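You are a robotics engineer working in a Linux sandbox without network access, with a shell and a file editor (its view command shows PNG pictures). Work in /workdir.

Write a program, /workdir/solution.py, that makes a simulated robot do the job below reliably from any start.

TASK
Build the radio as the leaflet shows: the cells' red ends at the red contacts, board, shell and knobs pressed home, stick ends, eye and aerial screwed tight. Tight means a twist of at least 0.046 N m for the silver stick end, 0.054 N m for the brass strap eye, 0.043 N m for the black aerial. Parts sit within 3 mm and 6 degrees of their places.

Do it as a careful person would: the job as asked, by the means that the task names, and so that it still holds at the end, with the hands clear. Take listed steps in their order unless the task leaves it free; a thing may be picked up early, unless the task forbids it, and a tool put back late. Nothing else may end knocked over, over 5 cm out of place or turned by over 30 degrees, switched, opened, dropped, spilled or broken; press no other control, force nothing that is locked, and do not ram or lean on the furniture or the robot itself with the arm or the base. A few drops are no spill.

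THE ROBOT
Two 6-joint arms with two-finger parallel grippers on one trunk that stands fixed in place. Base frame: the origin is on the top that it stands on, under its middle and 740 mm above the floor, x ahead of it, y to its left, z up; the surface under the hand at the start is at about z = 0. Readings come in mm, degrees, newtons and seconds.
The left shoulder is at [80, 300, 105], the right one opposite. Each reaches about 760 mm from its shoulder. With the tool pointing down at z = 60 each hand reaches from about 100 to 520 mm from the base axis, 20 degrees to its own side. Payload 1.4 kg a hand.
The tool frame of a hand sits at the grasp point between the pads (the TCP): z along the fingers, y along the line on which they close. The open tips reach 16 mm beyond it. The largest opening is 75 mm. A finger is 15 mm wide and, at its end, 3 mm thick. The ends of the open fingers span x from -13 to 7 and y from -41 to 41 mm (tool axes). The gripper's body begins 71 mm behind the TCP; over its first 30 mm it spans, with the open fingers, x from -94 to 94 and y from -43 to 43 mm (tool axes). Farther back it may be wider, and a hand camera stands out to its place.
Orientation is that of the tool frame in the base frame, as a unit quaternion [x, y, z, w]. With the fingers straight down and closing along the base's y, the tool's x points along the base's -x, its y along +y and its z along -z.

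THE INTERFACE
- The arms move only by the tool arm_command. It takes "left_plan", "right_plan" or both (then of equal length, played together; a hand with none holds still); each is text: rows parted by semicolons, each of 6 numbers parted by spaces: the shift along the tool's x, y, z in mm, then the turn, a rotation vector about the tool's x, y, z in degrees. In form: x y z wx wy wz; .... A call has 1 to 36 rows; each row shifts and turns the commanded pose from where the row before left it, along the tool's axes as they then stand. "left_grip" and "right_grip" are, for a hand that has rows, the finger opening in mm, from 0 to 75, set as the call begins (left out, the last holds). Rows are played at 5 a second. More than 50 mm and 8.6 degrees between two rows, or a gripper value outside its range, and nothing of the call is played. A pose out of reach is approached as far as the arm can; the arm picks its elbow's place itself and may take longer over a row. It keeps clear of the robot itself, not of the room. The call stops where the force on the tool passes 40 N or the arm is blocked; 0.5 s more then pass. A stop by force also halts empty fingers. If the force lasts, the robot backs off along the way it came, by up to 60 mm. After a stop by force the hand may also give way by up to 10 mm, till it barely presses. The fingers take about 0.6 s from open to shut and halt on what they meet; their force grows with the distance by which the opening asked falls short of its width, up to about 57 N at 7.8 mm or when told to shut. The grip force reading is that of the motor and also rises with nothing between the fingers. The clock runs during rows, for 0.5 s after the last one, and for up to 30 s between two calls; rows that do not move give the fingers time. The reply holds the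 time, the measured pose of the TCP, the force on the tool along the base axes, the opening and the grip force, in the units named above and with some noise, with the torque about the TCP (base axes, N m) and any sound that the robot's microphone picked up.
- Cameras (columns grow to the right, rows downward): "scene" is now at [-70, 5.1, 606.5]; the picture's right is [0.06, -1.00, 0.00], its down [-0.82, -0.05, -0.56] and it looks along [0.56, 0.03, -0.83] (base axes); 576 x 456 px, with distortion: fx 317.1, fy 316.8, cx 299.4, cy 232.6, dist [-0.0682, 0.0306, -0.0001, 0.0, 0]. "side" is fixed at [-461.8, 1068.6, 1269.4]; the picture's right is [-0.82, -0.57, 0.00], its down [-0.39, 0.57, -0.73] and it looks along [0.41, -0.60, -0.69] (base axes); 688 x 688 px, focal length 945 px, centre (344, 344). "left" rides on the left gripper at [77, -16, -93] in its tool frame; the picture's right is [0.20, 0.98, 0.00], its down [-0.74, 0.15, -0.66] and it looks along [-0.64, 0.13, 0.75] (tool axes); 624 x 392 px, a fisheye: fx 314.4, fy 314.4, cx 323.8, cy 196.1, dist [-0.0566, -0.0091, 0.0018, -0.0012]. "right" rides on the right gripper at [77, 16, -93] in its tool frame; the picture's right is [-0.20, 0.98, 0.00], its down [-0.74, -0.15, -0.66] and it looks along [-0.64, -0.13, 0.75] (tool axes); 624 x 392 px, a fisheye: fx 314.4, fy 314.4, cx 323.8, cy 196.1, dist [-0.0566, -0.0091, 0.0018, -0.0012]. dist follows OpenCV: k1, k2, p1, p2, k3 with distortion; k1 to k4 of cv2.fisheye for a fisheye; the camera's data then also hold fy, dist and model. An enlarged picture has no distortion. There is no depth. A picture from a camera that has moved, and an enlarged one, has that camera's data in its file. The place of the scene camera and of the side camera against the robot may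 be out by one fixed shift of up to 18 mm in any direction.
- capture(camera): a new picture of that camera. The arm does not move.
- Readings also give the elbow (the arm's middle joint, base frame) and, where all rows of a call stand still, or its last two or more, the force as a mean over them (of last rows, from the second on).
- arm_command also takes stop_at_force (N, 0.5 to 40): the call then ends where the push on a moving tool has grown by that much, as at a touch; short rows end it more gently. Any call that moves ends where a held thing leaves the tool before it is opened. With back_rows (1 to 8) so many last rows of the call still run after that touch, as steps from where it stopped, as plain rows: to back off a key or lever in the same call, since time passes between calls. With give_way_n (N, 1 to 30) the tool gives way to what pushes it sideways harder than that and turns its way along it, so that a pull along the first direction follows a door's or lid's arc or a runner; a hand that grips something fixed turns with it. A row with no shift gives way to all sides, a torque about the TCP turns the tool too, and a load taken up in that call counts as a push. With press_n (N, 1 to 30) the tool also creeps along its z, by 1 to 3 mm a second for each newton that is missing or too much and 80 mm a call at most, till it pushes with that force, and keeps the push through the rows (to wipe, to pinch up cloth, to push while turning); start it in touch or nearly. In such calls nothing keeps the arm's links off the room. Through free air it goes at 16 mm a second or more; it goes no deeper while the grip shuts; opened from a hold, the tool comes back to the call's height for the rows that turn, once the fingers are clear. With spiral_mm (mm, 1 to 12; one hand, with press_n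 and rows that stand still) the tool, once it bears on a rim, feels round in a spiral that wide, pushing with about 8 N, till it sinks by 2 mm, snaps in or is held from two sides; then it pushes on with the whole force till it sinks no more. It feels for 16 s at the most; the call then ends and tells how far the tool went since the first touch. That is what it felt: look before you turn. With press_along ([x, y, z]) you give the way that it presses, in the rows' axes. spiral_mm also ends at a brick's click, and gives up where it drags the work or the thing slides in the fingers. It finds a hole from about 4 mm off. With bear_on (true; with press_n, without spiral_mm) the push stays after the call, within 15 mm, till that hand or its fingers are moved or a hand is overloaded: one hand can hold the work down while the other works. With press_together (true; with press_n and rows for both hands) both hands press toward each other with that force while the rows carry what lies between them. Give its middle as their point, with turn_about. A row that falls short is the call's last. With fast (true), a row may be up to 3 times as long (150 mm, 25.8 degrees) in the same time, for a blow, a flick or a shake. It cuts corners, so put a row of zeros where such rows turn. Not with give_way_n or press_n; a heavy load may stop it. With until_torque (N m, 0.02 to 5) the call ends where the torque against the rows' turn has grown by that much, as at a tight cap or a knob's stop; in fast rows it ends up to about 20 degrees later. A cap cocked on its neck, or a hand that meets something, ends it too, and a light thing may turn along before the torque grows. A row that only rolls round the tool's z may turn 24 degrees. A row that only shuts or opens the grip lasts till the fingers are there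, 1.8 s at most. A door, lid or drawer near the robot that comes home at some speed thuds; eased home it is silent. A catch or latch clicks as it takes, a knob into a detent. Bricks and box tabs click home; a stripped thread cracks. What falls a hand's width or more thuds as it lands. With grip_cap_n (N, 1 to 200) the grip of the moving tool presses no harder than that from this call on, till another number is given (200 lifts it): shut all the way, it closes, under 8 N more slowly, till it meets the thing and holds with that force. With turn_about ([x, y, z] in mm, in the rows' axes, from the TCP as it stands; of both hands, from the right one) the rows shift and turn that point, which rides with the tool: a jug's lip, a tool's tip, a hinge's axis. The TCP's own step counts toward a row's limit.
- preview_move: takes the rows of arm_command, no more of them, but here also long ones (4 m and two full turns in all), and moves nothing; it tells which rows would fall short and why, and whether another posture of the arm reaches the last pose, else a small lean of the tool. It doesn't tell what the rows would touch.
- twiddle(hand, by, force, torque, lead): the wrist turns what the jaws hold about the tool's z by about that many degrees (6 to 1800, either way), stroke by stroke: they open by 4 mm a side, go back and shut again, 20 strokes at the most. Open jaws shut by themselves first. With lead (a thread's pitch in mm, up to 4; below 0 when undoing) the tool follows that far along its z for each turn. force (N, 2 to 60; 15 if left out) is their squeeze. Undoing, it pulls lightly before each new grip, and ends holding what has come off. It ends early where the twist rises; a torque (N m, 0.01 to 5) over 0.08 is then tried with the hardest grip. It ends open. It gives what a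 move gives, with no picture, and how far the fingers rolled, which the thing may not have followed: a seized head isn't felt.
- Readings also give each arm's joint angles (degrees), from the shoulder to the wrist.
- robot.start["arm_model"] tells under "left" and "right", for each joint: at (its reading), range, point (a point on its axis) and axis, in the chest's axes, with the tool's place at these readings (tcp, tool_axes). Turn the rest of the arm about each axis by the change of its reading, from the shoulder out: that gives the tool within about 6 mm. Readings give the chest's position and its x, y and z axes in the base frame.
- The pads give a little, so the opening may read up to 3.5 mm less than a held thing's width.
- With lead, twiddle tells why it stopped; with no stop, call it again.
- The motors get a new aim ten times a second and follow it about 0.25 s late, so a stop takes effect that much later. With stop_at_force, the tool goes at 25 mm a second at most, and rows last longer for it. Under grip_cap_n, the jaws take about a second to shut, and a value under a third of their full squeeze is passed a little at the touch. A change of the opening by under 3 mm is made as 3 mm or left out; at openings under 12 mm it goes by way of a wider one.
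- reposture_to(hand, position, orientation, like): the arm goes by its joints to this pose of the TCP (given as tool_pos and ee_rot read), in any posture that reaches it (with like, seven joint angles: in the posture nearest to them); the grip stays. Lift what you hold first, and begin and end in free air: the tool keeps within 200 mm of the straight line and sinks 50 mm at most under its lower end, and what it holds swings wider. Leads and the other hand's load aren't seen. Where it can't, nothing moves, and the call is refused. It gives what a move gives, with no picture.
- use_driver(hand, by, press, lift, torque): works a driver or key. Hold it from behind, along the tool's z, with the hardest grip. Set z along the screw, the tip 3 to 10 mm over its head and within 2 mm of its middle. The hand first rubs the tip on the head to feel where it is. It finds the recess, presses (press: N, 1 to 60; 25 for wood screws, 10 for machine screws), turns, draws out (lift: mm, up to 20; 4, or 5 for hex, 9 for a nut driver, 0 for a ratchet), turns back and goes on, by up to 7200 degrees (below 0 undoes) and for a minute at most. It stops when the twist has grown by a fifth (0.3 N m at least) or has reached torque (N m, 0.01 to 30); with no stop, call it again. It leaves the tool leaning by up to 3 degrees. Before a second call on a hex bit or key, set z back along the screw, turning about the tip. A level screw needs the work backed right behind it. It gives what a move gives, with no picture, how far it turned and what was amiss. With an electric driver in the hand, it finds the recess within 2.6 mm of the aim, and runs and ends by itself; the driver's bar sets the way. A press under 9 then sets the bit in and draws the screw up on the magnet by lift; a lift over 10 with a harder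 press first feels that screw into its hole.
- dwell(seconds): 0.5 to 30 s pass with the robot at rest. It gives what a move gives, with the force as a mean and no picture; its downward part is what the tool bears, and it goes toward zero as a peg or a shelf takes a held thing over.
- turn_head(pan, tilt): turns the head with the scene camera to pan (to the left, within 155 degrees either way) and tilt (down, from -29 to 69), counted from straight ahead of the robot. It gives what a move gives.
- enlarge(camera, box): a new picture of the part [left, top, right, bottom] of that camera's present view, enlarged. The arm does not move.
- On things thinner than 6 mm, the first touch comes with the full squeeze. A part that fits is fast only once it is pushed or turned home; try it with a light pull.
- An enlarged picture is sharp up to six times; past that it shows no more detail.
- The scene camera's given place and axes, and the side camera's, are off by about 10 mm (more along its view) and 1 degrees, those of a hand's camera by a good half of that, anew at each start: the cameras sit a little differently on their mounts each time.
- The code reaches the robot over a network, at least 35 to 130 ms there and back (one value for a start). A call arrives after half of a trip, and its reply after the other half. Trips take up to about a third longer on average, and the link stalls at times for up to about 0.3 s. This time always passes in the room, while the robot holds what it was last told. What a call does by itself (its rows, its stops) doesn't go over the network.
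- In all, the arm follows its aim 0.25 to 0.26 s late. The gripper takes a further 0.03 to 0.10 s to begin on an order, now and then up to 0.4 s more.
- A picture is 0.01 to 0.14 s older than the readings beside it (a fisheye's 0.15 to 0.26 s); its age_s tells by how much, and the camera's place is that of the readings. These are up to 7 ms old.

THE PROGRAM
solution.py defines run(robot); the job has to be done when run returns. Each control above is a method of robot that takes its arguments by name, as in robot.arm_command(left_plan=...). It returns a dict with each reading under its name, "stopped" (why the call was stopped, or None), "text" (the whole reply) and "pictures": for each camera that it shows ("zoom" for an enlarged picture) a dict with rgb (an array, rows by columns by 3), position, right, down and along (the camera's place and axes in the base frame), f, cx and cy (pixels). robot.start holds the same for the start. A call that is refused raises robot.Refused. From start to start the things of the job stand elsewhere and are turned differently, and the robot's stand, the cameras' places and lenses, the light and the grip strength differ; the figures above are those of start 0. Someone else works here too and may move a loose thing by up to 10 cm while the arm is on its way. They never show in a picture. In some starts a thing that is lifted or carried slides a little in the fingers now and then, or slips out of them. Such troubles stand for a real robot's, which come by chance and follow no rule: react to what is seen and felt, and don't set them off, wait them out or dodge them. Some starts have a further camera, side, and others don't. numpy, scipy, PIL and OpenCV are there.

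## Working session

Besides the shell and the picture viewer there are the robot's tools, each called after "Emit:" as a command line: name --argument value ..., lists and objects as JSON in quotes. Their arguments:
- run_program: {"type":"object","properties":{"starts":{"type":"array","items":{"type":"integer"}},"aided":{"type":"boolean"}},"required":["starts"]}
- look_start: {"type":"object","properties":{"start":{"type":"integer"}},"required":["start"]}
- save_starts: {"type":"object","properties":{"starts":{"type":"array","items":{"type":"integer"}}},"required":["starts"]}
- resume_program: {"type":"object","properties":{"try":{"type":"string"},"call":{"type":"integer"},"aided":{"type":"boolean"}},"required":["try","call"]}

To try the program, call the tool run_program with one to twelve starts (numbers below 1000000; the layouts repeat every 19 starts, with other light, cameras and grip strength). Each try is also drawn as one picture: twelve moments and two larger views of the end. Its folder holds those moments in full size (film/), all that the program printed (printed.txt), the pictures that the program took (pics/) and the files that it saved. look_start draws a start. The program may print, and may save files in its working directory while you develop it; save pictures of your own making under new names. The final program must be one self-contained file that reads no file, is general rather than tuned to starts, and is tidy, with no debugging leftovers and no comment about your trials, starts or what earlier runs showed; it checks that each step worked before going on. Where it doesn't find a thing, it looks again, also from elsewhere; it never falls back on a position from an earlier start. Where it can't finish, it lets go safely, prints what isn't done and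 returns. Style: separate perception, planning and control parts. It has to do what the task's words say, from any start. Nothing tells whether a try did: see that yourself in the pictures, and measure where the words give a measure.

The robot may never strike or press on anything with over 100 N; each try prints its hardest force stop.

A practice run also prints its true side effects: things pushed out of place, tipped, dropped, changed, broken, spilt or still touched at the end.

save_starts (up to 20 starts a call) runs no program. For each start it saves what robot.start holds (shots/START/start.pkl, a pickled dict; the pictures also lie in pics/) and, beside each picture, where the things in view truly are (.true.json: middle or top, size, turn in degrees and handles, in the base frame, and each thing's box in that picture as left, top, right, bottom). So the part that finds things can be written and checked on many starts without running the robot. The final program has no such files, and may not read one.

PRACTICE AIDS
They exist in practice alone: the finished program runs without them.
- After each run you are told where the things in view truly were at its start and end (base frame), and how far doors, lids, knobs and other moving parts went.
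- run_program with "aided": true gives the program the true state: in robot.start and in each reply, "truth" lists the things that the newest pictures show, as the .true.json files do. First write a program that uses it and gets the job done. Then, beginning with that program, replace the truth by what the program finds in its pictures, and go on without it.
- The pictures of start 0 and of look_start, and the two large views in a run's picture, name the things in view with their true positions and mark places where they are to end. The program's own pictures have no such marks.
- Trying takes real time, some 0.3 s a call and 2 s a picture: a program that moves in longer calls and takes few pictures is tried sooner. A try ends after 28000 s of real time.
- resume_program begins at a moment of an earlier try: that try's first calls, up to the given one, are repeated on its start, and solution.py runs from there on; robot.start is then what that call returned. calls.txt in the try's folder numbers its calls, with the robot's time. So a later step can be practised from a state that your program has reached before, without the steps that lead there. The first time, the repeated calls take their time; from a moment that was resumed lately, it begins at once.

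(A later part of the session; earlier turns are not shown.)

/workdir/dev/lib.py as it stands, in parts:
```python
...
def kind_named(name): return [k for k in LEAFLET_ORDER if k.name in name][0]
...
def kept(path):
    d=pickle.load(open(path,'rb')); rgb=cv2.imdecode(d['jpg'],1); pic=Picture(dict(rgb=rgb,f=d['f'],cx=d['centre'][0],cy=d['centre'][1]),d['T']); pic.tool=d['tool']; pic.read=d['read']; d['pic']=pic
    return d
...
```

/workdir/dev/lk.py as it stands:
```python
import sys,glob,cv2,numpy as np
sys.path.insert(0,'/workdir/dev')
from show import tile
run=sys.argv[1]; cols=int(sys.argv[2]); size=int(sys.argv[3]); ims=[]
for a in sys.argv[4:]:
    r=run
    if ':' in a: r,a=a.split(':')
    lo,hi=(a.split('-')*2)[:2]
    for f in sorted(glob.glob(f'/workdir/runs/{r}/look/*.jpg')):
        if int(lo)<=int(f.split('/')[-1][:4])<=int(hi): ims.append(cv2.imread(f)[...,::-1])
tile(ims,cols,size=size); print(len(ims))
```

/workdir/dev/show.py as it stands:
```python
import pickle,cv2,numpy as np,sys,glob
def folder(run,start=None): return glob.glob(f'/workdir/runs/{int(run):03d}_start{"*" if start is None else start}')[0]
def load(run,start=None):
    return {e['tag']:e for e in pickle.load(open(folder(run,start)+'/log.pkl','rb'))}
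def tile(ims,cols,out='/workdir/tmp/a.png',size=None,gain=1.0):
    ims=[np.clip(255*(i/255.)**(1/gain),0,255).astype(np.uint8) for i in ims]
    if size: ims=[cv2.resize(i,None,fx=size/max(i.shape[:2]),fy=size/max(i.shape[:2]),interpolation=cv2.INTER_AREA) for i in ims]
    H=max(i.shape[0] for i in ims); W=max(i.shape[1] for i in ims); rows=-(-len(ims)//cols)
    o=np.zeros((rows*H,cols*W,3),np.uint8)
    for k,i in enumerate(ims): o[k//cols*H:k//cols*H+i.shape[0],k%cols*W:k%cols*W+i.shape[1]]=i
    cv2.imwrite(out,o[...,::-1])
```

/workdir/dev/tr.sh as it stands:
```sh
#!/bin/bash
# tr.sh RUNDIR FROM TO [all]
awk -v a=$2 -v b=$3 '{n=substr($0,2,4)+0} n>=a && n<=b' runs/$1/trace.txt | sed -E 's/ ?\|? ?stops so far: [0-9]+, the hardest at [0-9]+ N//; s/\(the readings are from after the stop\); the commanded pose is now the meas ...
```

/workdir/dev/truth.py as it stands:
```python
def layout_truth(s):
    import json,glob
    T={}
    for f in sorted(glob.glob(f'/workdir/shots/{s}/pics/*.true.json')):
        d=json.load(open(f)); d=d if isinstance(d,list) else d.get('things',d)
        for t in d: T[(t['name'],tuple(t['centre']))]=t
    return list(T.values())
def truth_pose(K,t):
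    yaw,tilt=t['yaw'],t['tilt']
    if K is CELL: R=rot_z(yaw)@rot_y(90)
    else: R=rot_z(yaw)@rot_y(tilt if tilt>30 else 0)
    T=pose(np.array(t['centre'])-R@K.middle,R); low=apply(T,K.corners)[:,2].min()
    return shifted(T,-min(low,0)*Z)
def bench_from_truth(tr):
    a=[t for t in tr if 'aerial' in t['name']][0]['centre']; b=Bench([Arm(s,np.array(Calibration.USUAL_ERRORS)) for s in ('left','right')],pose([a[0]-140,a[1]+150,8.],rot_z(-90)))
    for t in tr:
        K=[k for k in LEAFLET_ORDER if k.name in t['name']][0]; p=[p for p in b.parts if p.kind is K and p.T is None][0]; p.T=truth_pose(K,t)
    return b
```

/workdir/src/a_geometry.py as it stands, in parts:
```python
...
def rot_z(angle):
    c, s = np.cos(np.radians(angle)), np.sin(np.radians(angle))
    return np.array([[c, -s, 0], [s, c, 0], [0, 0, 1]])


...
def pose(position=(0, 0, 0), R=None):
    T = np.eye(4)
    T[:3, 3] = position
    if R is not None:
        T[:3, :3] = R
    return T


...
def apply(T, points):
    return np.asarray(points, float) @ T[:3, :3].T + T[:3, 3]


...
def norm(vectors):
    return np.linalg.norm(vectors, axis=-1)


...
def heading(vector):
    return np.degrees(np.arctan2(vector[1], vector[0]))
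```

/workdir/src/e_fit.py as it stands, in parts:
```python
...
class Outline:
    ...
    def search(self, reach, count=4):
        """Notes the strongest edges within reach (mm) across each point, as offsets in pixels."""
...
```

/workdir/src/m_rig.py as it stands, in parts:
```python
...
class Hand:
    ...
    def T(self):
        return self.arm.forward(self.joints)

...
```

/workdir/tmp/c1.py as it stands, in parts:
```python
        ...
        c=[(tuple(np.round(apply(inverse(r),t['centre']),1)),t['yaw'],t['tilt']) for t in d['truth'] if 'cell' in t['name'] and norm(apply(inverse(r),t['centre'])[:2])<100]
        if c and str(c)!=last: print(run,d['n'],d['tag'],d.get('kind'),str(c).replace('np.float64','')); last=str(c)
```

```bash
cd /workdir; export PYTHONPATH=$PYTHONPATH:/workdir/dev; python - <<'EOF'
exec(open('dev/truth.py').read())
for L in range(19):
    print(L,[(t['name'].split()[-1],t['centre'],t['tilt'],t.get('foot_top_z')) for t in layout_truth(L) if any(k in t['name'] for k in('knob','end','eye'))])
EOF
python dev/lk.py 019_start21 4 400 161 166 180 184 019_start27:200-206 | tail -1
```

```text
0 [('end', [353.0, -224.0, 14.0], 90, [7.0, 21.0]), ('knob', [159.0, 158.0, 16.0], 0, [8.0, 24.0]), ('end', [370.0, -308.0, 14.0], 90, [7.0, 21.0]), ('knob', [255.0, 225.0, 16.0], 0, [8.0, 24.0]), ('eye', [310.0, 225.0, 21.0], 0, [8.0, 33.0])]
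1 [('end', [405.0, -140.0, 14.0], 90, [8.0, 20.0]), ('knob', [212.0, 252.0, 16.0], 0, [8.0, 24.0]), ('end', [336.0, -212.0, 14.0], 90, [8.0, 20.0]), ('knob', [280.0, 282.0, 16.0], 0, [8.0, 24.0]), ('eye', [379.0, 261.0, 16.0], 90, [8.0, 24.0])]
2 [('end', [334.0, -194.0, 14.0], 90, [8.0, 20.0]), ('knob', [216.0, 257.0, 16.0], 0, [8.0, 24.0]), ('end', [385.0, -253.0, 14.0], 90, [8.0, 20.0]), ('knob', [248.0, 316.0, 16.0], 0, [8.0, 24.0]), ('eye', [377.0, 316.0, 16.0], 90, [8.0, 24.0])]
3 [('end', [390.0, -99.0, 14.0], 90, [8.0, 20.0]), ('knob', [159.0, 329.0, 16.0], 0, [8.0, 24.0]), ('end', [305.0, -244.0, 6.0], 90, [-2.0, 14.0]), ('knob', [255.0, 325.0, 16.0], 0, [8.0, 24.0]), ('eye', [377.0, 337.0, 16.0], 90, [8.0, 24.0])]
4 [('end', [397.0, -245.0, 14.0], 90, [8.0, 20.0]), ('knob', [250.0, 175.0, 16.0], 0, [8.0, 24.0]), ('end', [413.0, -323.0, 14.0], 90, [8.0, 20.0]), ('knob', [302.0, 193.0, 16.0], 0, [8.0, 24.0]), ('eye', [436.0, 219.0, 16.0], 90, [8.0, 24.0])]
5 [('end', [343.0, -229.0, 14.0], 90, [7.0, 21.0]), ('knob', [143.0, 235.0, 8.0], 90, [-2.0, 18.0]), ('end', [375.0, -257.0, 14.0], 90, [7.0, 21.0]), ('knob', [255.0, 225.0, 16.0], 0, [8.0, 24.0]), ('eye', [357.0, 273.0, 16.0], 90, [4.0, 27.0])]
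6 [('end', [319.0, -205.0, 14.0], 90, [8.0, 20.0]), ('knob', [137.0, 256.0, 8.0], 90, [-2.0, 18.0]), ('end', [297.0, -261.0, 14.0], 90, [8.0, 20.0]), ('knob', [196.0, 227.0, 16.0], 0, [8.0, 24.0]), ('eye', [310.0, 225.0, 21.0], 0, [8.0, 33.0])]
7 [('end', [409.0, -298.0, 14.0], 90, [7.0, 21.0]), ('knob', [196.0, 171.0, 8.0], 0, [0.0, 16.0]), ('end', [335.0, -363.0, 14.0], 90, [7.0, 21.0]), ('knob', [284.0, 175.0, 16.0], 0, [8.0, 24.0]), ('eye', [330.0, 152.0, 16.0], 90, [4.0, 27.0])]
8 [('end', [381.0, -194.0, 14.0], 90, [6.0, 22.0]), ('knob', [268.0, 328.0, 16.0], 0, [8.0, 24.0]), ('end', [388.0, -259.0, 14.0], 90, [7.0, 21.0]), ('knob', [305.0, 275.0, 16.0], 0, [8.0, 24.0]), ('eye', [394.0, 303.0, 16.0], 90, [4.0, 27.0])]
9 [('end', [345.0, -134.0, 14.0], 90, [8.0, 20.0]), ('knob', [233.0, 353.0, 16.0], 0, [8.0, 24.0]), ('end', [329.0, -245.0, 6.0], 90, [-1.0, 13.0]), ('knob', [305.0, 366.0, 16.0], 0, [8.0, 24.0]), ('eye', [355.0, 347.0, 16.0], 90, [8.0, 24.0])]
10 [('end', [422.0, -194.0, 14.0], 90, [7.0, 21.0]), ('knob', [260.0, 261.0, 16.0], 0, [8.0, 24.0]), ('end', [346.0, -247.0, 14.0], 90, [7.0, 21.0]), ('knob', [305.0, 275.0, 16.0], 0, [8.0, 24.0]), ('eye', [406.0, 307.0, 16.0], 90, [4.0, 27.0])]
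11 [('end', [430.0, -87.0, 14.0], 90, [8.0, 20.0]), ('knob', [245.0, 333.0, 16.0], 0, [8.0, 24.0]), ('end', [414.0, -144.0, 14.0], 90, [8.0, 20.0]), ('knob', [310.0, 345.0, 16.0], 0, [8.0, 24.0]), ('eye', [430.0, 286.0, 16.0], 90, [8.0, 24.0])]
12 [('end', [330.0, -220.0, 18.0], 0, [8.0, 28.0]), ('knob', [132.0, 270.0, 8.0], 90, [-2.0, 18.0]), ('end', [310.0, -265.0, 14.0], 90, [8.0, 20.0]), ('knob', [229.0, 307.0, 16.0], 0, [8.0, 24.0]), ('eye', [298.0, 250.0, 16.0], 90, [8.0, 24.0])]
13 [('end', [352.0, -169.0, 14.0], 90, [7.0, 21.0]), ('knob', [244.0, 332.0, 16.0], 0, [8.0, 24.0]), ('end', [348.0, -254.0, 14.0], 90, [7.0, 21.0]), ('knob', [305.0, 275.0, 16.0], 0, [8.0, 24.0]), ('eye', [362.0, 321.0, 16.0], 90, [4.0, 27.0])]
14 [('end', [415.0, -180.0, 14.0], 90, [7.0, 21.0]), ('knob', [216.0, 299.0, 16.0], 0, [8.0, 24.0]), ('end', [440.0, -277.0, 14.0], 90, [7.0, 21.0]), ('knob', [305.0, 275.0, 16.0], 0, [8.0, 24.0]), ('eye', [429.0, 225.0, 16.0], 90, [4.0, 27.0])]
15 [('end', [383.0, -151.0, 14.0], 90, [8.0, 20.0]), ('knob', [200.0, 325.0, 16.0], 0, [8.0, 24.0]), ('end', [290.0, -212.0, 14.0], 90, [8.0, 20.0]), ('knob', [219.0, 361.0, 16.0], 0, [8.0, 24.0]), ('eye', [292.0, 373.0, 16.0], 90, [8.0, 24.0])]
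16 [('end', [364.0, -136.0, 14.0], 90, [8.0, 20.0]), ('knob', [196.0, 242.0, 8.0], 0, [0.0, 16.0]), ('end', [351.0, -254.0, 14.0], 90, [8.0, 20.0]), ('knob', [298.0, 313.0, 16.0], 0, [8.0, 24.0]), ('eye', [387.0, 289.0, 16.0], 90, [8.0, 24.0])]
17 [('end', [352.0, -140.0, 14.0], 90, [8.0, 20.0]), ('knob', [245.0, 265.0, 16.0], 0, [8.0, 24.0]), ('end', [406.0, -294.0, 10.0], 180, [0.0, 20.0]), ('knob', [288.0, 270.0, 16.0], 0, [8.0, 24.0]), ('eye', [360.0, 275.0, 21.0], 0, [8.0, 33.0])]
18 [('end', [367.0, -187.0, 14.0], 90, [7.0, 21.0]), ('knob', [136.0, 184.0, 8.0], 86, [-3.0, 20.0]), ('end', [326.0, -229.0, 14.0], 90, [7.0, 21.0]), ('knob', [254.0, 211.0, 16.0], 0, [8.0, 24.0]), ('eye', [371.0, 183.0, 16.0], 90, [4.0, 27.0])]
7
```

View /workdir/tmp/a.png

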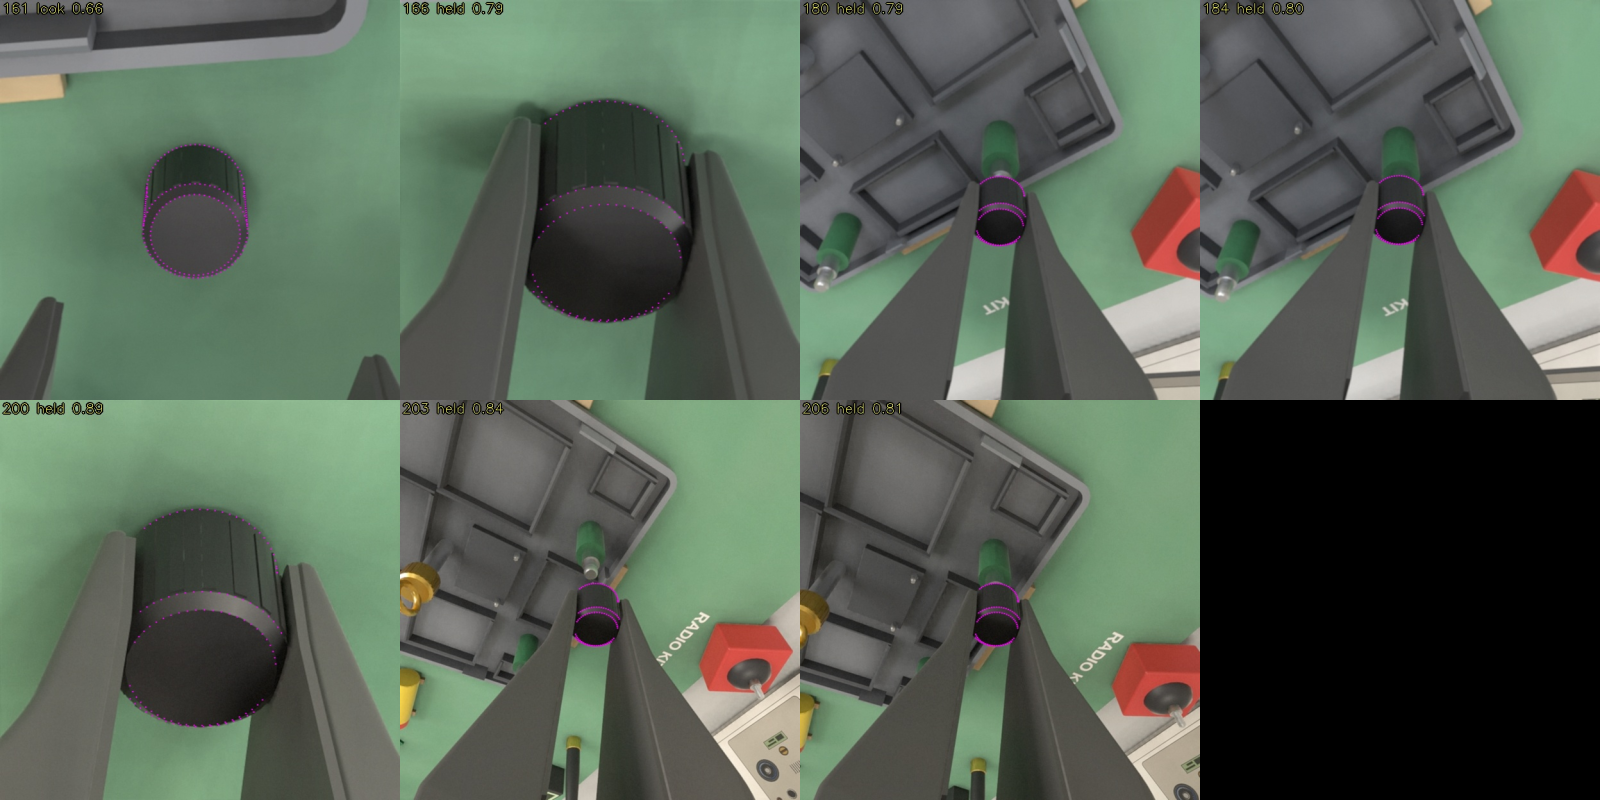

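```bash
cd /workdir; for s in 19 21 23 27 28 32 55 39; do echo == $s; grep -E "insert |stop_at_force|spiral_mm|SETBACK insert|fasten|heard|check " runs/019_start$s/trace.txt | sed -E 's/\. l arm_com [0-9]+ //; s/\. r arm_com [0-9]+ /R /; s/stopped in row.*force on the tool changed.*/MET/; s/the (left|right) tool went since the first touch//; s/; the commanded.*measured one//; s/stopped in row [0-9]+ \(left hand\)//; s/np.float64//g; s/array//; s/ +/ /g; s/F \[[^]]*\] w [0-9.]+ [0-9.]+//' | cut -c1-150 | grep -v "insert [01]$" | grep -v "fasten"; done 2>&1 | head -150
```

```text
== 19
[ 108 223.6] {'stop_at_force': 6} [320.58 132.82 73.48]  MET
[ 109 240.8] {'press_n': 9, 'spiral_mm': 6} [318.39 129.09 72.85]  : [-0.5, -0.9, 0.1]
[ 121 254.6] {'stop_at_force': 6} [320.06 131.84 73.38]  MET
[ 122 271.8] {'press_n': 9, 'spiral_mm': 6} [317.75 127.62 72.3 ]  : [-0.6, -0.9, -0.1]
[ 138 291.0] {'stop_at_force': 6} [321.21 131.91 65.87]  MET
[ 142 296.7] {'press_n': 16} [321.01 132.25 63.51]  heard: snap
[ 146 301.3] check knob (([ 0.02, 0.14, 0.06, 0.31, 0.12, -0. ]), (0.7349342036258317)) seat vs truth [1. 0. 0.3]
[ 166 329.5] {'stop_at_force': 6} [322.73 46.61 74.24]  MET
[ 167 346.7] {'press_n': 9, 'spiral_mm': 6} [318.46 42.32 73.19]  : [-1.3, -1.9, 0.3]
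[ 183 366.0] {'stop_at_force': 6} [320.98 45.77 66.17]  
[ 186 369.9] {'press_n': 16} [320.79 46.12 63.6 ]  heard: snap
[ 190 374.5] check knob (([ 0.11, -0.11, -0.18, -0.34, -0.25, -0. ]), (0.798721094510899)) seat vs truth [ 0. -0. 0.3]
[ 206 400.3] {'stop_at_force': 6} [268.88 143.07 44.06]  MET
[ 211 405.8] check red gimbal (([-0.26, -0.3 , 0.23, 0.14, -0.17, -0.01]), (0.8453891316626274)) seat vs truth [ 1. 0. -0.4]
[ 262 520.0] {'stop_at_force': 6} [270.08 145.04 80.43]  MET
[ 263 537.2] {'press_n': 9, 'spiral_mm': 6} [268.12 138.57 74.37]  : [-0.8, -4.0, -4.7]
[ 310 714.3] check stick end (([-0.03, -0.04, -1.18, 0.15, 0.35, -0. ]), (0.8415673585931748)) seat vs truth [-0. 0. 1.3]
[ 333 755.4] R {'stop_at_force': 6} [322.14 83.55 49.24]  MET
[ 334 772.6] R {'press_n': 9, 'spiral_mm': 6} [325.13 78.82 48.68]  : [1.9, -2.7, 0.6]
[ 350 791.5] R {'stop_at_force': 6} [319.56 81.45 49.94]  MET
[ 351 799.9] R {'press_n': 9, 'spiral_mm': 6} [319.4 85.3 41.65]  stopped in row 2 (right hand): it sank and bears again, or is held from two sides : 
[ 356 804.7] check radio module (([-0.06, -0.04, 0.55, 0.33, 0.52, -0.28]), (0.8012075316065537)) seat vs truth [ 0. 1. -0.4]
[ 381 855.0] {'stop_at_force': 6} [320.96 88.4 76.42]  MET
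[ 382 872.2] {'press_n': 9, 'spiral_mm': 6} [318.58 91.28 75.47]  : [-2.3, 0.8, 0.1]
[ 386 875.6] SETBACK insert the aerial has shifted too far in the fingers
== 21
[ 88 196.0] {'stop_at_force': 6} [249.31 138.22 65.56]  
[ 159 350.7] check strap eye (([0.01, 0.02, 0.7 , 0.33, 0.14, 0.59]), (0.6025071613143383)) seat vs truth [-0. -0. -0.8]
[ 181 382.1] {'stop_at_force': 6} [315.66 180.01 73.2 ]  MET
[ 182 399.2] {'press_n': 9, 'spiral_mm': 6} [313.55 180.71 72.86]  : [-1.1, 0.6, 0.0]
[ 194 412.4] {'stop_at_force': 6} [314.97 180.61 73.32]  MET
[ 195 429.5] {'press_n': 9, 'spiral_mm': 6} [312.55 181.55 72.65]  : [-1.1, 0.5, -0.1]
[ 211 447.3] {'stop_at_force': 6} [315.55 180.02 73.29]  MET
[ 212 464.4] {'press_n': 9, 'spiral_mm': 6} [313.49 179.73 72.6 ]  : [-1.3, -0.5, -0.1]
[ 215 467.7] SETBACK insert the knob does not go into its guides
[ 250 519.0] {'stop_at_force': 6} [314.64 180.59 74.23]  MET
[ 251 536.1] {'press_n': 9, 'spiral_mm': 6} [312.04 181.82 73.57]  : [-1.1, 0.5, -0.2]
[ 263 549.4] {'stop_at_force': 6} [314.93 180.4 74.25]  MET
[ 264 566.6] {'press_n': 9, 'spiral_mm': 6} [312.99 180. 73.7 ]  : [-1.6, -0.4, -0.1]
[ 274 577.2] {'stop_at_force': 6} [315.03 180.09 74.23]  MET
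[ 275 594.4] {'press_n': 9, 'spiral_mm': 6} [312.98 179.98 73.66]  : [-1.5, -0.1, 0.0]
[ 278 597.6] SETBACK insert the knob does not go into its guides
[ 301 636.7] {'stop_at_force': 6} [315.25 93.58 73.88]  MET
[ 302 654.2] {'press_n': 9, 'spiral_mm': 6} [312.92 94.45 64.93]  : [-0.9, 0.5, -0.1]
[ 306 659.9] {'press_n': 16} [313.02 94.37 63.45]  heard: snap
[ 310 664.6] check knob (([ 0.07, 0.13, -0. , 0.07, -0.07, -0. ]), (0.7180712860195764)) seat vs truth [ 1. -0. 0.3]
[ 332 696.1] {'stop_at_force': 6} [265.38 189.77 39.81]  MET
[ 337 700.9] check red gimbal (([ 0.27, -0.01, 0.13, 0.11, -0.69, 0.44]), (0.7447665162966364)) seat vs truth [ 0. -0. -0.4]
[ 368 762.8] R {'stop_at_force': 6} [315.48 131.24 42.02]  
[ 372 766.1] check radio module (([ 0.58, 0.3 , 0.95, -0.44, 0.63, -0.6 ]), (0.7620690342619811)) seat vs truth [ 0. -0. -0.4]
[ 389 800.1] {'stop_at_force': 6} [315.29 136.59 69.49]  MET
== 23
[ 99 205.0] {'stop_at_force': 6} [304.98 42.09 66.55]  MET
[ 126 296.8] check strap eye (([-0.03, 0.2 , 0.28, 1.2 , -0.19, 0.06]), (0.6411150766480225)) seat vs truth [-0. -0. -0.8]
[ 146 326.0] {'stop_at_force': 6} [372.34 88.37 74.32]  MET
[ 147 343.2] {'press_n': 9, 'spiral_mm': 6} [368.52 87.51 72.94]  : [-1.9, -1.7, -0.1]
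[ 157 354.4] {'stop_at_force': 6} [371.85 88.41 74.47]  MET
[ 158 371.5] {'press_n': 9, 'spiral_mm': 6} [369.08 89.18 72.9 ]  : [-1.3, -1.1, -0.2]
[ 168 382.6] {'stop_at_force': 6} [370.76 88.72 74.87]  MET
[ 169 399.8] {'press_n': 9, 'spiral_mm': 6} [368.09 89.26 72.81]  : [-1.1, -1.3, -0.3]
[ 172 403.1] SETBACK insert the knob does not go into its guides
[ 201 450.1] {'stop_at_force': 6} [371.76 87.09 74.91]  MET
[ 202 467.1] {'press_n': 9, 'spiral_mm': 6} [369.09 81.97 67.26]  : it sank and bears again, or is held from two sides : [-1.6, -3.7, -7.2]
[ 218 484.6] {'stop_at_force': 6} [371.15 86.31 74.62]  MET
[ 219 501.8] {'press_n': 9, 'spiral_mm': 6} [367.94 80.11 65.52]  : [-0.7, -3.4, -8.0]
[ 235 520.1] {'stop_at_force': 6} [369.77 85.77 74.72]  MET
[ 236 535.6] {'press_n': 9, 'spiral_mm': 6} [370.43 81.65 65.86]  : it sank and bears again, or is held from two sides : [1.4, -2.7, -8.6] | heard: sn
[ 242 542.2] check knob (([ 0.09, -0.14, -0.12, -0.47, -0.15, -0. ]), (0.7529897495192488)) seat vs truth [-1. 1. 0.3]
[ 261 571.0] {'stop_at_force': 6} [372.52 -3.6 73.74]  MET
[ 262 588.1] {'press_n': 9, 'spiral_mm': 6} [372.29 -1.45 72.07]  : [-1.0, -1.3, 0.3]
[ 274 601.9] {'stop_at_force': 6} [370.68 -3.3 67.63]  
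[ 277 605.8] {'press_n': 16} [368.99 -4.08 62.46]  heard: snap
[ 281 610.2] check knob (([-0.15, -0.06, -0.01, -0.26, 0.36, 0. ]), (0.7599915981723292)) seat vs truth [0. 1. 0.3]
[ 311 659.7] {'stop_at_force': 6} [319.75 95.45 40.21]  MET
[ 316 664.5] check red gimbal (([ 0.06, -0.19, 0.16, 0.26, -0.08, -0.19]), (0.8232107559891628)) seat vs truth [ 0. 0. -0.4]
[ 364 769.9] {'stop_at_force': 6} [319.81 98.59 80.67]  MET
[ 365 787.0] {'press_n': 9, 'spiral_mm': 6} [317.5 100.36 79.87]  : [-1.8, 0.1, -0.2]
[ 449 1091.9] R {'stop_at_force': 6} [370.92 35.92 47.24]  MET
[ 450 1101.4] R {'press_n': 9, 'spiral_mm': 6} [368.8 40.18 39.61]  stopped in row 2 (right hand): it sank and bears again, or is held from two sides 
[ 455 1106.5] check radio module (([-0.27, 0.04, 0.32, 0.79, 0.51, 0.18]), (0.819978353347875)) seat vs truth [ 0. 1. -0.4]
[ 496 1184.9] {'stop_at_force': 6} [371.31 42.13 73.77]  MET
[ 497 1191.3] {'press_n': 9, 'spiral_mm': 6} [371.12 39.35 67.71]  : it sank and bears again, or is held from two sides : [0.5, -1.7, -5.6]
[ 529 1292.4] check aerial (([ 0.37, -0.13, 2.03, 0.18, 1.06, -0. ]), (0.8194604979114883)) seat vs truth [ 0. 0. -0.6]
== 27
[ 105 231.7] {'stop_at_force': 6} [304.2 140.99 67.58]  MET
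[ 193 424.2] check strap eye (([0.03, 0.01, 0.83, 0.42, 0.05, 0.26]), (0.6472546735024617)) seat vs truth [-0. -0. -0.8]
[ 213 453.7] {'stop_at_force': 6} [371.45 187.12 73.83]  MET
[ 214 470.9] {'press_n': 9, 'spiral_mm': 6} [369.31 187.02 72.3 ]  : [-1.1, -0.7, -0.1]
[ 224 483.1] {'stop_at_force': 6} [372.05 186.82 73.41]  MET
[ 225 500.1] {'press_n': 9, 'spiral_mm': 6} [369.34 187.13 72.51]  : [-1.0, -0.6, 0.0]
[ 235 512.0] {'stop_at_force': 6} [371.16 187.97 73.53]  MET
[ 236 529.3] {'press_n': 9, 'spiral_mm': 6} [369.49 185.86 72.21]  : [-1.1, -2.1, 0.0]
[ 239 532.8] SETBACK insert the knob does not go into its guides
[ 266 580.8] {'stop_at_force': 6} [370.67 188.15 73.22]  MET
[ 267 598.1] {'press_n': 9, 'spiral_mm': 6} [368.48 185.51 71.97]  : [-1.4, -2.5, -0.1]
[ 275 607.9] {'stop_at_force': 6} [371.58 186.74 73.07]  MET
[ 276 624.9] {'press_n': 9, 'spiral_mm': 6} [369.19 185.13 72.01]  : [-1.3, -1.9, -0.1]
[ 288 639.3] {'stop_at_force': 6} [370.87 188.35 72.99]  MET
[ 289 656.6] {'press_n': 9, 'spiral_mm': 6} [368.76 186.36 71.91]  : [-1.4, -1.6, 0.0]
[ 292 660.1] SETBACK insert the knob does not go into its guides
[ 317 703.7] {'stop_at_force': 6} [372.27 96.6 73.93]  MET
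[ 318 723.7] {'press_n': 9, 'spiral_mm': 6} [380.67 71.74 39.03]  : it sank and bears again, or is held from two sides : [8.8, -23.5, -34.7]
[ 330 743.8] {'stop_at_force': 6} [371.06 96.88 79.58]  
[ 338 756.7] check knob (([ 0. , 0.41, 1.87, 0.41, -1.03, 0. ]), (0.2654760638374357)) seat vs truth [-14. 26. 26.3]
[ 360 791.9] {'stop_at_force': 6} [321.59 201.3 45.66]  MET
[ 365 797.5] check red gimbal (([-0.39, 0.13, 0.35, -0.41, 1.49, 0.46]), (0.7336584773284424)) seat vs truth [-1. 0. -0.4]
[ 417 913.6] {'stop_at_force': 6} [320.94 195.94 75.57]  MET
[ 504 1156.3] check stick end (([ 0.21, -0.06, -0.77, 0.29, 0.44, 0. ]), (0.8170166341883643)) seat vs truth [-1. 0. 1.3]
[ 538 1234.2] {'stop_at_force': 6} [371.9 139. 38.84]  
[ 542 1237.6] check radio module (([-0.22, 0.46, 0.02, 0.19, 0.7 , 0.03]), (0.8448613917650621)) seat vs truth [ 0. 1. -0.4]
[ 561 1268.7] {'stop_at_force': 6} [366.04 143.54 74.72]  MET
[ 562 1271.2] {'press_n': 9, 'spiral_mm': 6} [367.33 143.76 68.85]  : it sank and bears again, or is held from two sides : [1.1, -0.3, -5.5]
[ 639 1445.8] check aerial (([ 0.28, -0.64, 2.07, 1.13, 0.6 , 0. ]), (0.8970390903763303)) seat vs truth [ 0. 1. -0.6]
== 28
[ 105 227.2] {'stop_at_force': 6} [301.07 191.92 70.19]  MET
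[ 106 244.4] {'press_n': 9, 'spiral_mm': 6} [298.6 193.83 69.52]  : [-1.2, 0.5, -0.1]
[ 118 258.6] {'stop_at_force': 6} [302.17 192.44 69.02]  MET
[ 119 276.2] {'press_n': 9, 'spiral_mm': 6} [300.04 193.91 61.51]  : [-0.5, 0.2, -2.9]
[ 123 279.8] SETBACK insert the strap eye has shifted too far in the fingers
== 32
[ 98 216.5] {'stop_at_force': 6} [304.28 139.41 71.58]  MET
[ 99 234.1] {'press_n': 9, 'spiral_mm': 6} [303.22 136.08 63. ]  : [-0.5, -0.1, -2.9]
[ 103 237.8] SETBACK insert the strap eye has shifted too far in the fingers
== 55
[ 72 147.1] {'stop_at_force': 6} [300.77 142.61 70.19]  MET
[ 73 165.1] {'press_n': 9, 'spiral_mm': 6} [301.35 139.17 65.01]  : it sank and bears again, or is held from two sides : [1.1, -2.4, -5.5]
[ 147 326.3] check strap eye (([ 0.03, 0.05, 0.74, 0.49, 0.1 , -0.23]), (0.6936663713667434)) seat vs truth [-0. -0. -0.8]
[ 165 350.9] {'stop_at_force': 6} [367.32 184.81 74.23]  MET
[ 166 368.1] {'press_n': 9, 'spiral_mm': 6} [365.53 180.01 72.93]  : [-0.5, -1.1, 0.1]
[ 178 387.8] {'stop_at_force': 6} [367.91 185.27 78.05]  
[ 186 400.2] check knob (([ 0.26, -0.12, 0.01, 0.71, 1.9 , 0. ]), (0.20807571386830712)) seat vs truth [19. 6. 34.3]
[ 200 420.4] {'stop_at_force': 6} [368.65 100.18 75.03]  MET
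[ 201 437.6] {'press_n': 9, 'spiral_mm': 6} [366.24 96.11 74.74]  : [-0.5, -0.1, 0.6]
[ 215 454.2] {'stop_at_force': 6} [368.34 97.04 67.13]  
[ 218 458.1] {'press_n': 16} [368.64 97.16 64.52]  heard: snap
[ 222 463.3] check knob (([ 0.15, 0.02, 0.14, -0. , -0.32, 0. ]), (0.7266335172683627)) seat vs truth [ 1. -0. 0.3]
[ 245 501.7] {'stop_at_force': 6} [320. 193.95 37.69]  MET
[ 250 506.8] check red gimbal (([ 0.31, 0.23, 0.71, 0.46, -0.15, -0.78]), (0.798999113126237)) seat vs truth [-1. -0. -0.4]
[ 290 590.0] {'stop_at_force': 6} [318.59 194.89 76.27]  MET
[ 376 822.4] check stick end (([ 0.09, -0.11, -0.91, 0.35, 0.32, 0. ]), (0.8536487619039409)) seat vs truth [-1. -0. 1.3]
[ 410 894.4] {'stop_at_force': 6} [368.9 139.99 39.73]  
[ 414 898.3] check radio module (([ 0.05, -0.24, 0.16, 0.17, -0.93, 0.07]), (0.8187130845110158)) seat vs truth [ 0. -0. -0.4]
[ 433 925.7] {'stop_at_force': 6} [366.84 142.46 69.28]  MET
[ 506 1087.5] check aerial (([ 0.35, -0.34, 1.87, 0.63, 0.61, -0. ]), (0.8968789691249414)) seat vs truth [ 0. 1. -0.6]
== 39
[ 85 181.0] {'stop_at_force': 6} [321.22 139.5 65.77]  MET
[ 157 339.9] check strap eye (([ 0.11, 0.05, 0.67, 0.48, -0.55, -0.24]), (0.6449629729966935)) seat vs truth [ 0. -0. -0.8]
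[ 227 459.4] {'stop_at_force': 6} [388.96 95.79 72.32]  MET
[ 228 476.6] {'press_n': 9, 'spiral_mm': 6} [386.09 99.25 69.48]  : [-2.6, 0.2, -1.2]
```

```bash
cd /workdir; W=200 dev/tr.sh 019_start21 161 166 all
```

```text
[ 161 354.4] saw knob 0.66 [212.5 254.1 16. ] up [ 0. -0. 1.] vs truth [ 0.5 -0.1 0. ]
[ 161 354.4] leg left slant 0 last True cost -1.5 take [213. 254. 28.] put [315. 180. 66.] q [ 2. -18. 143. 58. 91. 73.]
[ 161 354.4] take knob
[ 162 356.9] . l arm_com 6 {'left_grip': 27.0} [212.98 254.56 52.16] F [-0.2, -1.3, 1.2] w 26.6 0.0 
[ 163 358.7] . l arm_com 6 [212.64 253.97 31.63] F [-1.4, -0.3, 1.5] w 26.6 0.1 
[ 164 359.8] . l arm_com 3 [211.9 254.3 28.08] F [-1.3, -0.4, 0.7] w 26.6 0.2 
[ 165 361.0] . l arm_com 1 {'grip_cap_n': 45.0, 'left_grip': 0.0} [212.42 254.51 26.71] F [-2.4, -0.5, -0.6] w 15.6 44.9 
[ 166 361.0] held knob 0.79 moved [-0.75 0.5 -0.06] [ 0.16 -0.17 -0. ] vs truth [ 0.3 1.8 -1.4]
```

```bash
cd /workdir; cat > tmp/w2.py <<'EOF'
exec(open('/workdir/dev/lib.py').read()); exec(open('/workdir/dev/truth.py').read())
import re
def vec(s): return np.array([float(x) for x in s.split()])
for s in sys.argv[2:]:
    run=f'runs/{sys.argv[1]}_start{s}'; L=open(run+'/trace.txt').read().split('\n'); print('==',s)
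    m=[re.search(r'true radio \[(.*?)\] est',l) for l in L if 'true radio' in l][0]; true_radio=pose(vec(m.group(1)),rot_z(-90))
    for i,l in enumerate(L):
        if l.strip().endswith('enter'):
            n=int(l[1:5]); d=kept(glob.glob(f'{run}/keep/{n:04d}_held.pkl')[0]); K=kind_named(d['kind'])
            if K.fastening=='set': continue
            off=vec(re.search(r'off by \[(.*?)\]',L[i-1]).group(1)); yaw=vec(re.findall(r'\[(.*?)\]',L[i-1])[-1])[2]
            zc=vec(re.findall(r'\[(.*?)\]',L[i+1])[1]); caught='spiral' in L[i+2]
            seat=min(K.seats,key=lambda S:norm((d['radio']@S)[:2,3]-d['T1'][:2,3])); seen=(d['radio']@seat)[:3,3]+off
            tr=min([t for t in d['truth'] if K.name in t['name']],key=lambda t:norm(np.array(t['centre'])-d['T1'][:3,3]))
            true_miss=np.array(tr['centre'])-apply(true_radio@seat,K.middle); R=d['tool'][:3,:3]
            gap0=d['T1'][2,3]-seen[2]; gap=gap0+zc[2]-d['tool'][2,3]; drift=(zc-d['tool'][:3,3])*(1,1,0)
            print(n,K.name[-5:],'CAUGHT' if caught else 'in    ','believed miss',(R.T@((d['T1'][:3,3]-seen)*(1,1,0)))[:2].round(1),'drift',(R.T@drift)[:2].round(1),'true miss',(R.T@(true_miss*(1,1,0)))[:2].round(1),'gap err(true-bel)',round(true_miss[2]-gap0,1),'entry-gap',round(K.entry-gap,1) if caught else '','yaw',yaw,'xdir',round(heading(R[:,0])),'tilt',tr['tilt'])
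EOF
python tmp/w2.py 019 19 21 23 27 28 32 55 39
```

```text
== 19
107 knob CAUGHT believed miss [-0.6  0.1] drift [ 1.5 -0.6] true miss [0. 0.] gap err(true-bel) 1.0 entry-gap 0.9 yaw 0.18 xdir 135 tilt 0
120 knob CAUGHT believed miss [-0.8 -1. ] drift [1.1 0. ] true miss [-0.  -1.4] gap err(true-bel) 1.7 entry-gap 1.3 yaw 0.19 xdir 135 tilt 0
137 knob in     believed miss [-1.1  0.4] drift [ 0.6 -0.1] true miss [0. 0.] gap err(true-bel) 1.7 entry-gap  yaw 0.19 xdir 135 tilt 0
165 knob CAUGHT believed miss [0.8 1.1] drift [ 1.  -0.4] true miss [1.4 0.4] gap err(true-bel) 1.6 entry-gap 1.2 yaw 0.13 xdir 60 tilt 0
182 knob in     believed miss [-2.3  0.6] drift [ 1.9 -1.2] true miss [-1.4 -0.4] gap err(true-bel) 2.1 entry-gap  yaw 0.21 xdir 60 tilt 0
261 k end CAUGHT believed miss [-0.8  1.8] drift [ 1. -0.] true miss [1.4 1.4] gap err(true-bel) 1.6 entry-gap 1.5 yaw 0.15 xdir 135 tilt 0
380 erial CAUGHT believed miss [-0.2 -0.3] drift [-0.1 -0.3] true miss [-2.  -0.7] gap err(true-bel) -2.5 entry-gap -3.3 yaw -0.36 xdir 135 tilt 2
== 21
87 p eye in     believed miss [-0.6 -0.5] drift [0.4 0.7] true miss [ 0.5 -0.9] gap err(true-bel) 1.7 entry-gap  yaw 0.19 xdir 120 tilt 1
180 knob CAUGHT believed miss [-0.8 -0.5] drift [0.6 0.4] true miss [-0.  -1.4] gap err(true-bel) 2.8 entry-gap 2.4 yaw -0.81 xdir 135 tilt 0
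193 knob CAUGHT believed miss [-0.3 -0.6] drift [0.9 0.5] true miss [-0.  -1.4] gap err(true-bel) 2.9 entry-gap 2.0 yaw -0.72 xdir 135 tilt 0
210 knob CAUGHT believed miss [-1.  -0.7] drift [0.8 0.9] true miss [-0.  -1.4] gap err(true-bel) 2.1 entry-gap 2.2 yaw -0.68 xdir 134 tilt 0
249 knob CAUGHT believed miss [ 0.2 -0.6] drift [1.3 0.4] true miss [ 0.7 -0.7] gap err(true-bel) 1.5 entry-gap 1.4 yaw -0.62 xdir 135 tilt 0
262 knob CAUGHT believed miss [-0.7 -0.7] drift [1.4 0.3] true miss [-0.  -1.4] gap err(true-bel) 1.9 entry-gap 1.6 yaw -0.55 xdir 134 tilt 1
273 knob CAUGHT believed miss [-0.9 -0.9] drift [0.7 0.4] true miss [-0.  -1.4] gap err(true-bel) 1.9 entry-gap 1.7 yaw -0.52 xdir 135 tilt 0
300 knob CAUGHT believed miss [-1.   1.3] drift [0.9 0.5] true miss [0. 0.] gap err(true-bel) 2.0 entry-gap 0.6 yaw -0.45 xdir 135 tilt 0
388 erial in     believed miss [-0.5 -0.6] drift [-0.   0.8] true miss [-0.5 -0.9] gap err(true-bel) -0.5 entry-gap  yaw -0.35 xdir 150 tilt 1
== 23
98 p eye in     believed miss [0.7 0. ] drift [-1.  -0.3] true miss [1.4 0. ] gap err(true-bel) 1.0 entry-gap  yaw 0.15 xdir 135 tilt 0
145 knob CAUGHT believed miss [ 1.3 -1.1] drift [-1.2  0.4] true miss [ 2.2 -0.1] gap err(true-bel) 1.3 entry-gap 1.1 yaw -0.81 xdir 60 tilt 0
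156 knob CAUGHT believed miss [ 0.9 -1.5] drift [-0.7  0.2] true miss [ 1.7 -1. ] gap err(true-bel) 1.3 entry-gap 1.1 yaw -0.75 xdir 60 tilt 0
167 knob CAUGHT believed miss [ 1.1 -2.6] drift [-1.8  0.4] true miss [ 2.1 -2.4] gap err(true-bel) 1.1 entry-gap 1.0 yaw -0.79 xdir 60 tilt 0
200 knob CAUGHT believed miss [ 1.6 -0.5] drift [-1.2  0.2] true miss [ 2.2 -0.1] gap err(true-bel) 1.3 entry-gap 0.6 yaw -0.59 xdir 60 tilt 0
217 knob CAUGHT believed miss [ 0.4 -0.9] drift [-0.9  0.7] true miss [ 0.9 -0.5] gap err(true-bel) 1.9 entry-gap 1.3 yaw -0.53 xdir 60 tilt 0
234 knob CAUGHT believed miss [-0. -1.] drift [-1.6 -0.3] true miss [ 0.9 -0.5] gap err(true-bel) 1.8 entry-gap 1.3 yaw -0.41 xdir 60 tilt 0
260 knob CAUGHT believed miss [-2.6 -1.8] drift [1.8 1.2] true miss [-0.1 -2.2] gap err(true-bel) 1.8 entry-gap 2.0 yaw -0.46 xdir -120 tilt 0
273 knob in     believed miss [-0.6 -0.1] drift [-0.1  1.1] true miss [ 1.7 -1. ] gap err(true-bel) 2.0 entry-gap  yaw -0.49 xdir -120 tilt 0
363 k end CAUGHT believed miss [0.2 1.8] drift [ 0.1 -0.4] true miss [0.7 2.1] gap err(true-bel) 1.1 entry-gap 1.3 yaw -0.48 xdir 135 tilt 0
495 erial CAUGHT believed miss [ 1.8 -0.3] drift [-1.5 -0.2] true miss [-1.   0.3] gap err(true-bel) -0.9 entry-gap -0.9 yaw -0.48 xdir 75 tilt 3
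== 27
104 p eye in     believed miss [-0.7 -0.8] drift [0.1 1. ] true miss [ 1. -1.] gap err(true-bel) 2.1 entry-gap  yaw 0.08 xdir -180 tilt 1
212 knob CAUGHT believed miss [1.  0.1] drift [-0.4 -0.4] true miss [1.  0.3] gap err(true-bel) 1.8 entry-gap 1.0 yaw -0.9 xdir 105 tilt 0
223 knob CAUGHT believed miss [ 0.7 -0.1] drift [-0.4  0.3] true miss [1.  0.3] gap err(true-bel) 1.9 entry-gap 1.3 yaw -0.8 xdir 105 tilt 0
234 knob CAUGHT believed miss [1.1 0.3] drift [-0.  -0.5] true miss [1.9 0.5] gap err(true-bel) 1.8 entry-gap 1.1 yaw -0.73 xdir 105 tilt 0
265 knob CAUGHT believed miss [1.1 0.1] drift [ 0.1 -0.7] true miss [1.  0.3] gap err(true-bel) 1.8 entry-gap 1.0 yaw -0.68 xdir 105 tilt 0
274 knob CAUGHT believed miss [1.2 0. ] drift [-1.5 -0.1] true miss [1.9 0.5] gap err(true-bel) 1.2 entry-gap 1.3 yaw -0.65 xdir 105 tilt 0
287 knob CAUGHT believed miss [1.3 0.2] drift [-0.2 -0.3] true miss [1.9 0.5] gap err(true-bel) 1.1 entry-gap 1.5 yaw -0.62 xdir 105 tilt 0
316 knob CAUGHT believed miss [-2.1 -1.6] drift [-0.1  1.6] true miss [-1.  -1.7] gap err(true-bel) 1.4 entry-gap 0.8 yaw -0.54 xdir -120 tilt 0
416 k end in     believed miss [-1.2  1.6] drift [ 0.3 -0.5] true miss [-1.7  1.5] gap err(true-bel) 0.6 entry-gap  yaw -0.75 xdir 165 tilt 0
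560 erial CAUGHT believed miss [0.3 0.2] drift [-0.7 -0.2] true miss [-0.5 -0.9] gap err(true-bel) 0.7 entry-gap -0.2 yaw -0.86 xdir 150 tilt 3
== 28
104 p eye CAUGHT believed miss [-0.5 -1.1] drift [0.8 0.4] true miss [ 0.  -1.4] gap err(true-bel) 1.3 entry-gap 0.9 yaw 0.08 xdir 135 tilt 1
117 p eye CAUGHT believed miss [ 0.7 -0. ] drift [-1.   0.4] true miss [ 2.1 -0.7] gap err(true-bel) 1.4 entry-gap 2.0 yaw 0.08 xdir 135 tilt 1
== 32
97 p eye CAUGHT believed miss [ 0.5 -0.4] drift [-0.3 -0. ] true miss [ 0.7 -0.7] gap err(true-bel) 0.7 entry-gap 0.7 yaw 0.12 xdir 135 tilt 0
== 55
71 p eye CAUGHT believed miss [-0.1  0.3] drift [ 0.6 -0.2] true miss [1.4 0. ] gap err(true-bel) 0.6 entry-gap 0.6 yaw 0.12 xdir 136 tilt 1
164 knob CAUGHT believed miss [ 0.2 -0.4] drift [ 1.3 -0.1] true miss [ 0.7 -0.7] gap err(true-bel) 2.1 entry-gap 1.0 yaw -0.9 xdir 136 tilt 1
199 knob CAUGHT believed miss [1.1 0.9] drift [0.5 0.2] true miss [ 2.2 -0.4] gap err(true-bel) 0.8 entry-gap 0.5 yaw -0.68 xdir 105 tilt 0
214 knob in     believed miss [-0.2 -1.1] drift [-1.   1.1] true miss [ 0.5 -1.9] gap err(true-bel) 1.0 entry-gap  yaw -0.57 xdir 105 tilt 0
289 k end in     believed miss [-1.2  1. ] drift [ 0.5 -0.4] true miss [-0.7  1.2] gap err(true-bel) 1.4 entry-gap  yaw -0.65 xdir 166 tilt 0
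432 erial in     believed miss [-0.2 -0.3] drift [0.1 0.6] true miss [1.3 0.4] gap err(true-bel) 1.1 entry-gap  yaw -0.97 xdir 150 tilt 1
== 39
84 p eye in     believed miss [ 0.4 -0.2] drift [-0.3  0.4] true miss [ 0.9 -0.5] gap err(true-bel) 0.6 entry-gap  yaw 0.02 xdir 150 tilt 1
226 knob CAUGHT believed miss [-3.5 -1.3] drift [1.6 0.8] true miss [-1.2 -0.7] gap err(true-bel) 1.8 entry-gap 1.7 yaw -0.92 xdir -105 tilt 0
261 knob CAUGHT believed miss [-1.5 -1.1] drift [1.  0.9] true miss [-1.2 -0.7] gap err(true-bel) 0.8 entry-gap 0.4 yaw -0.62 xdir -105 tilt 0
350 k end CAUGHT believed miss [-0.5  1.6] drift [0.5 0.2] true miss [-0.7  1.2] gap err(true-bel) 1.4 entry-gap 1.0 yaw -0.83 xdir 165 tilt 1
```

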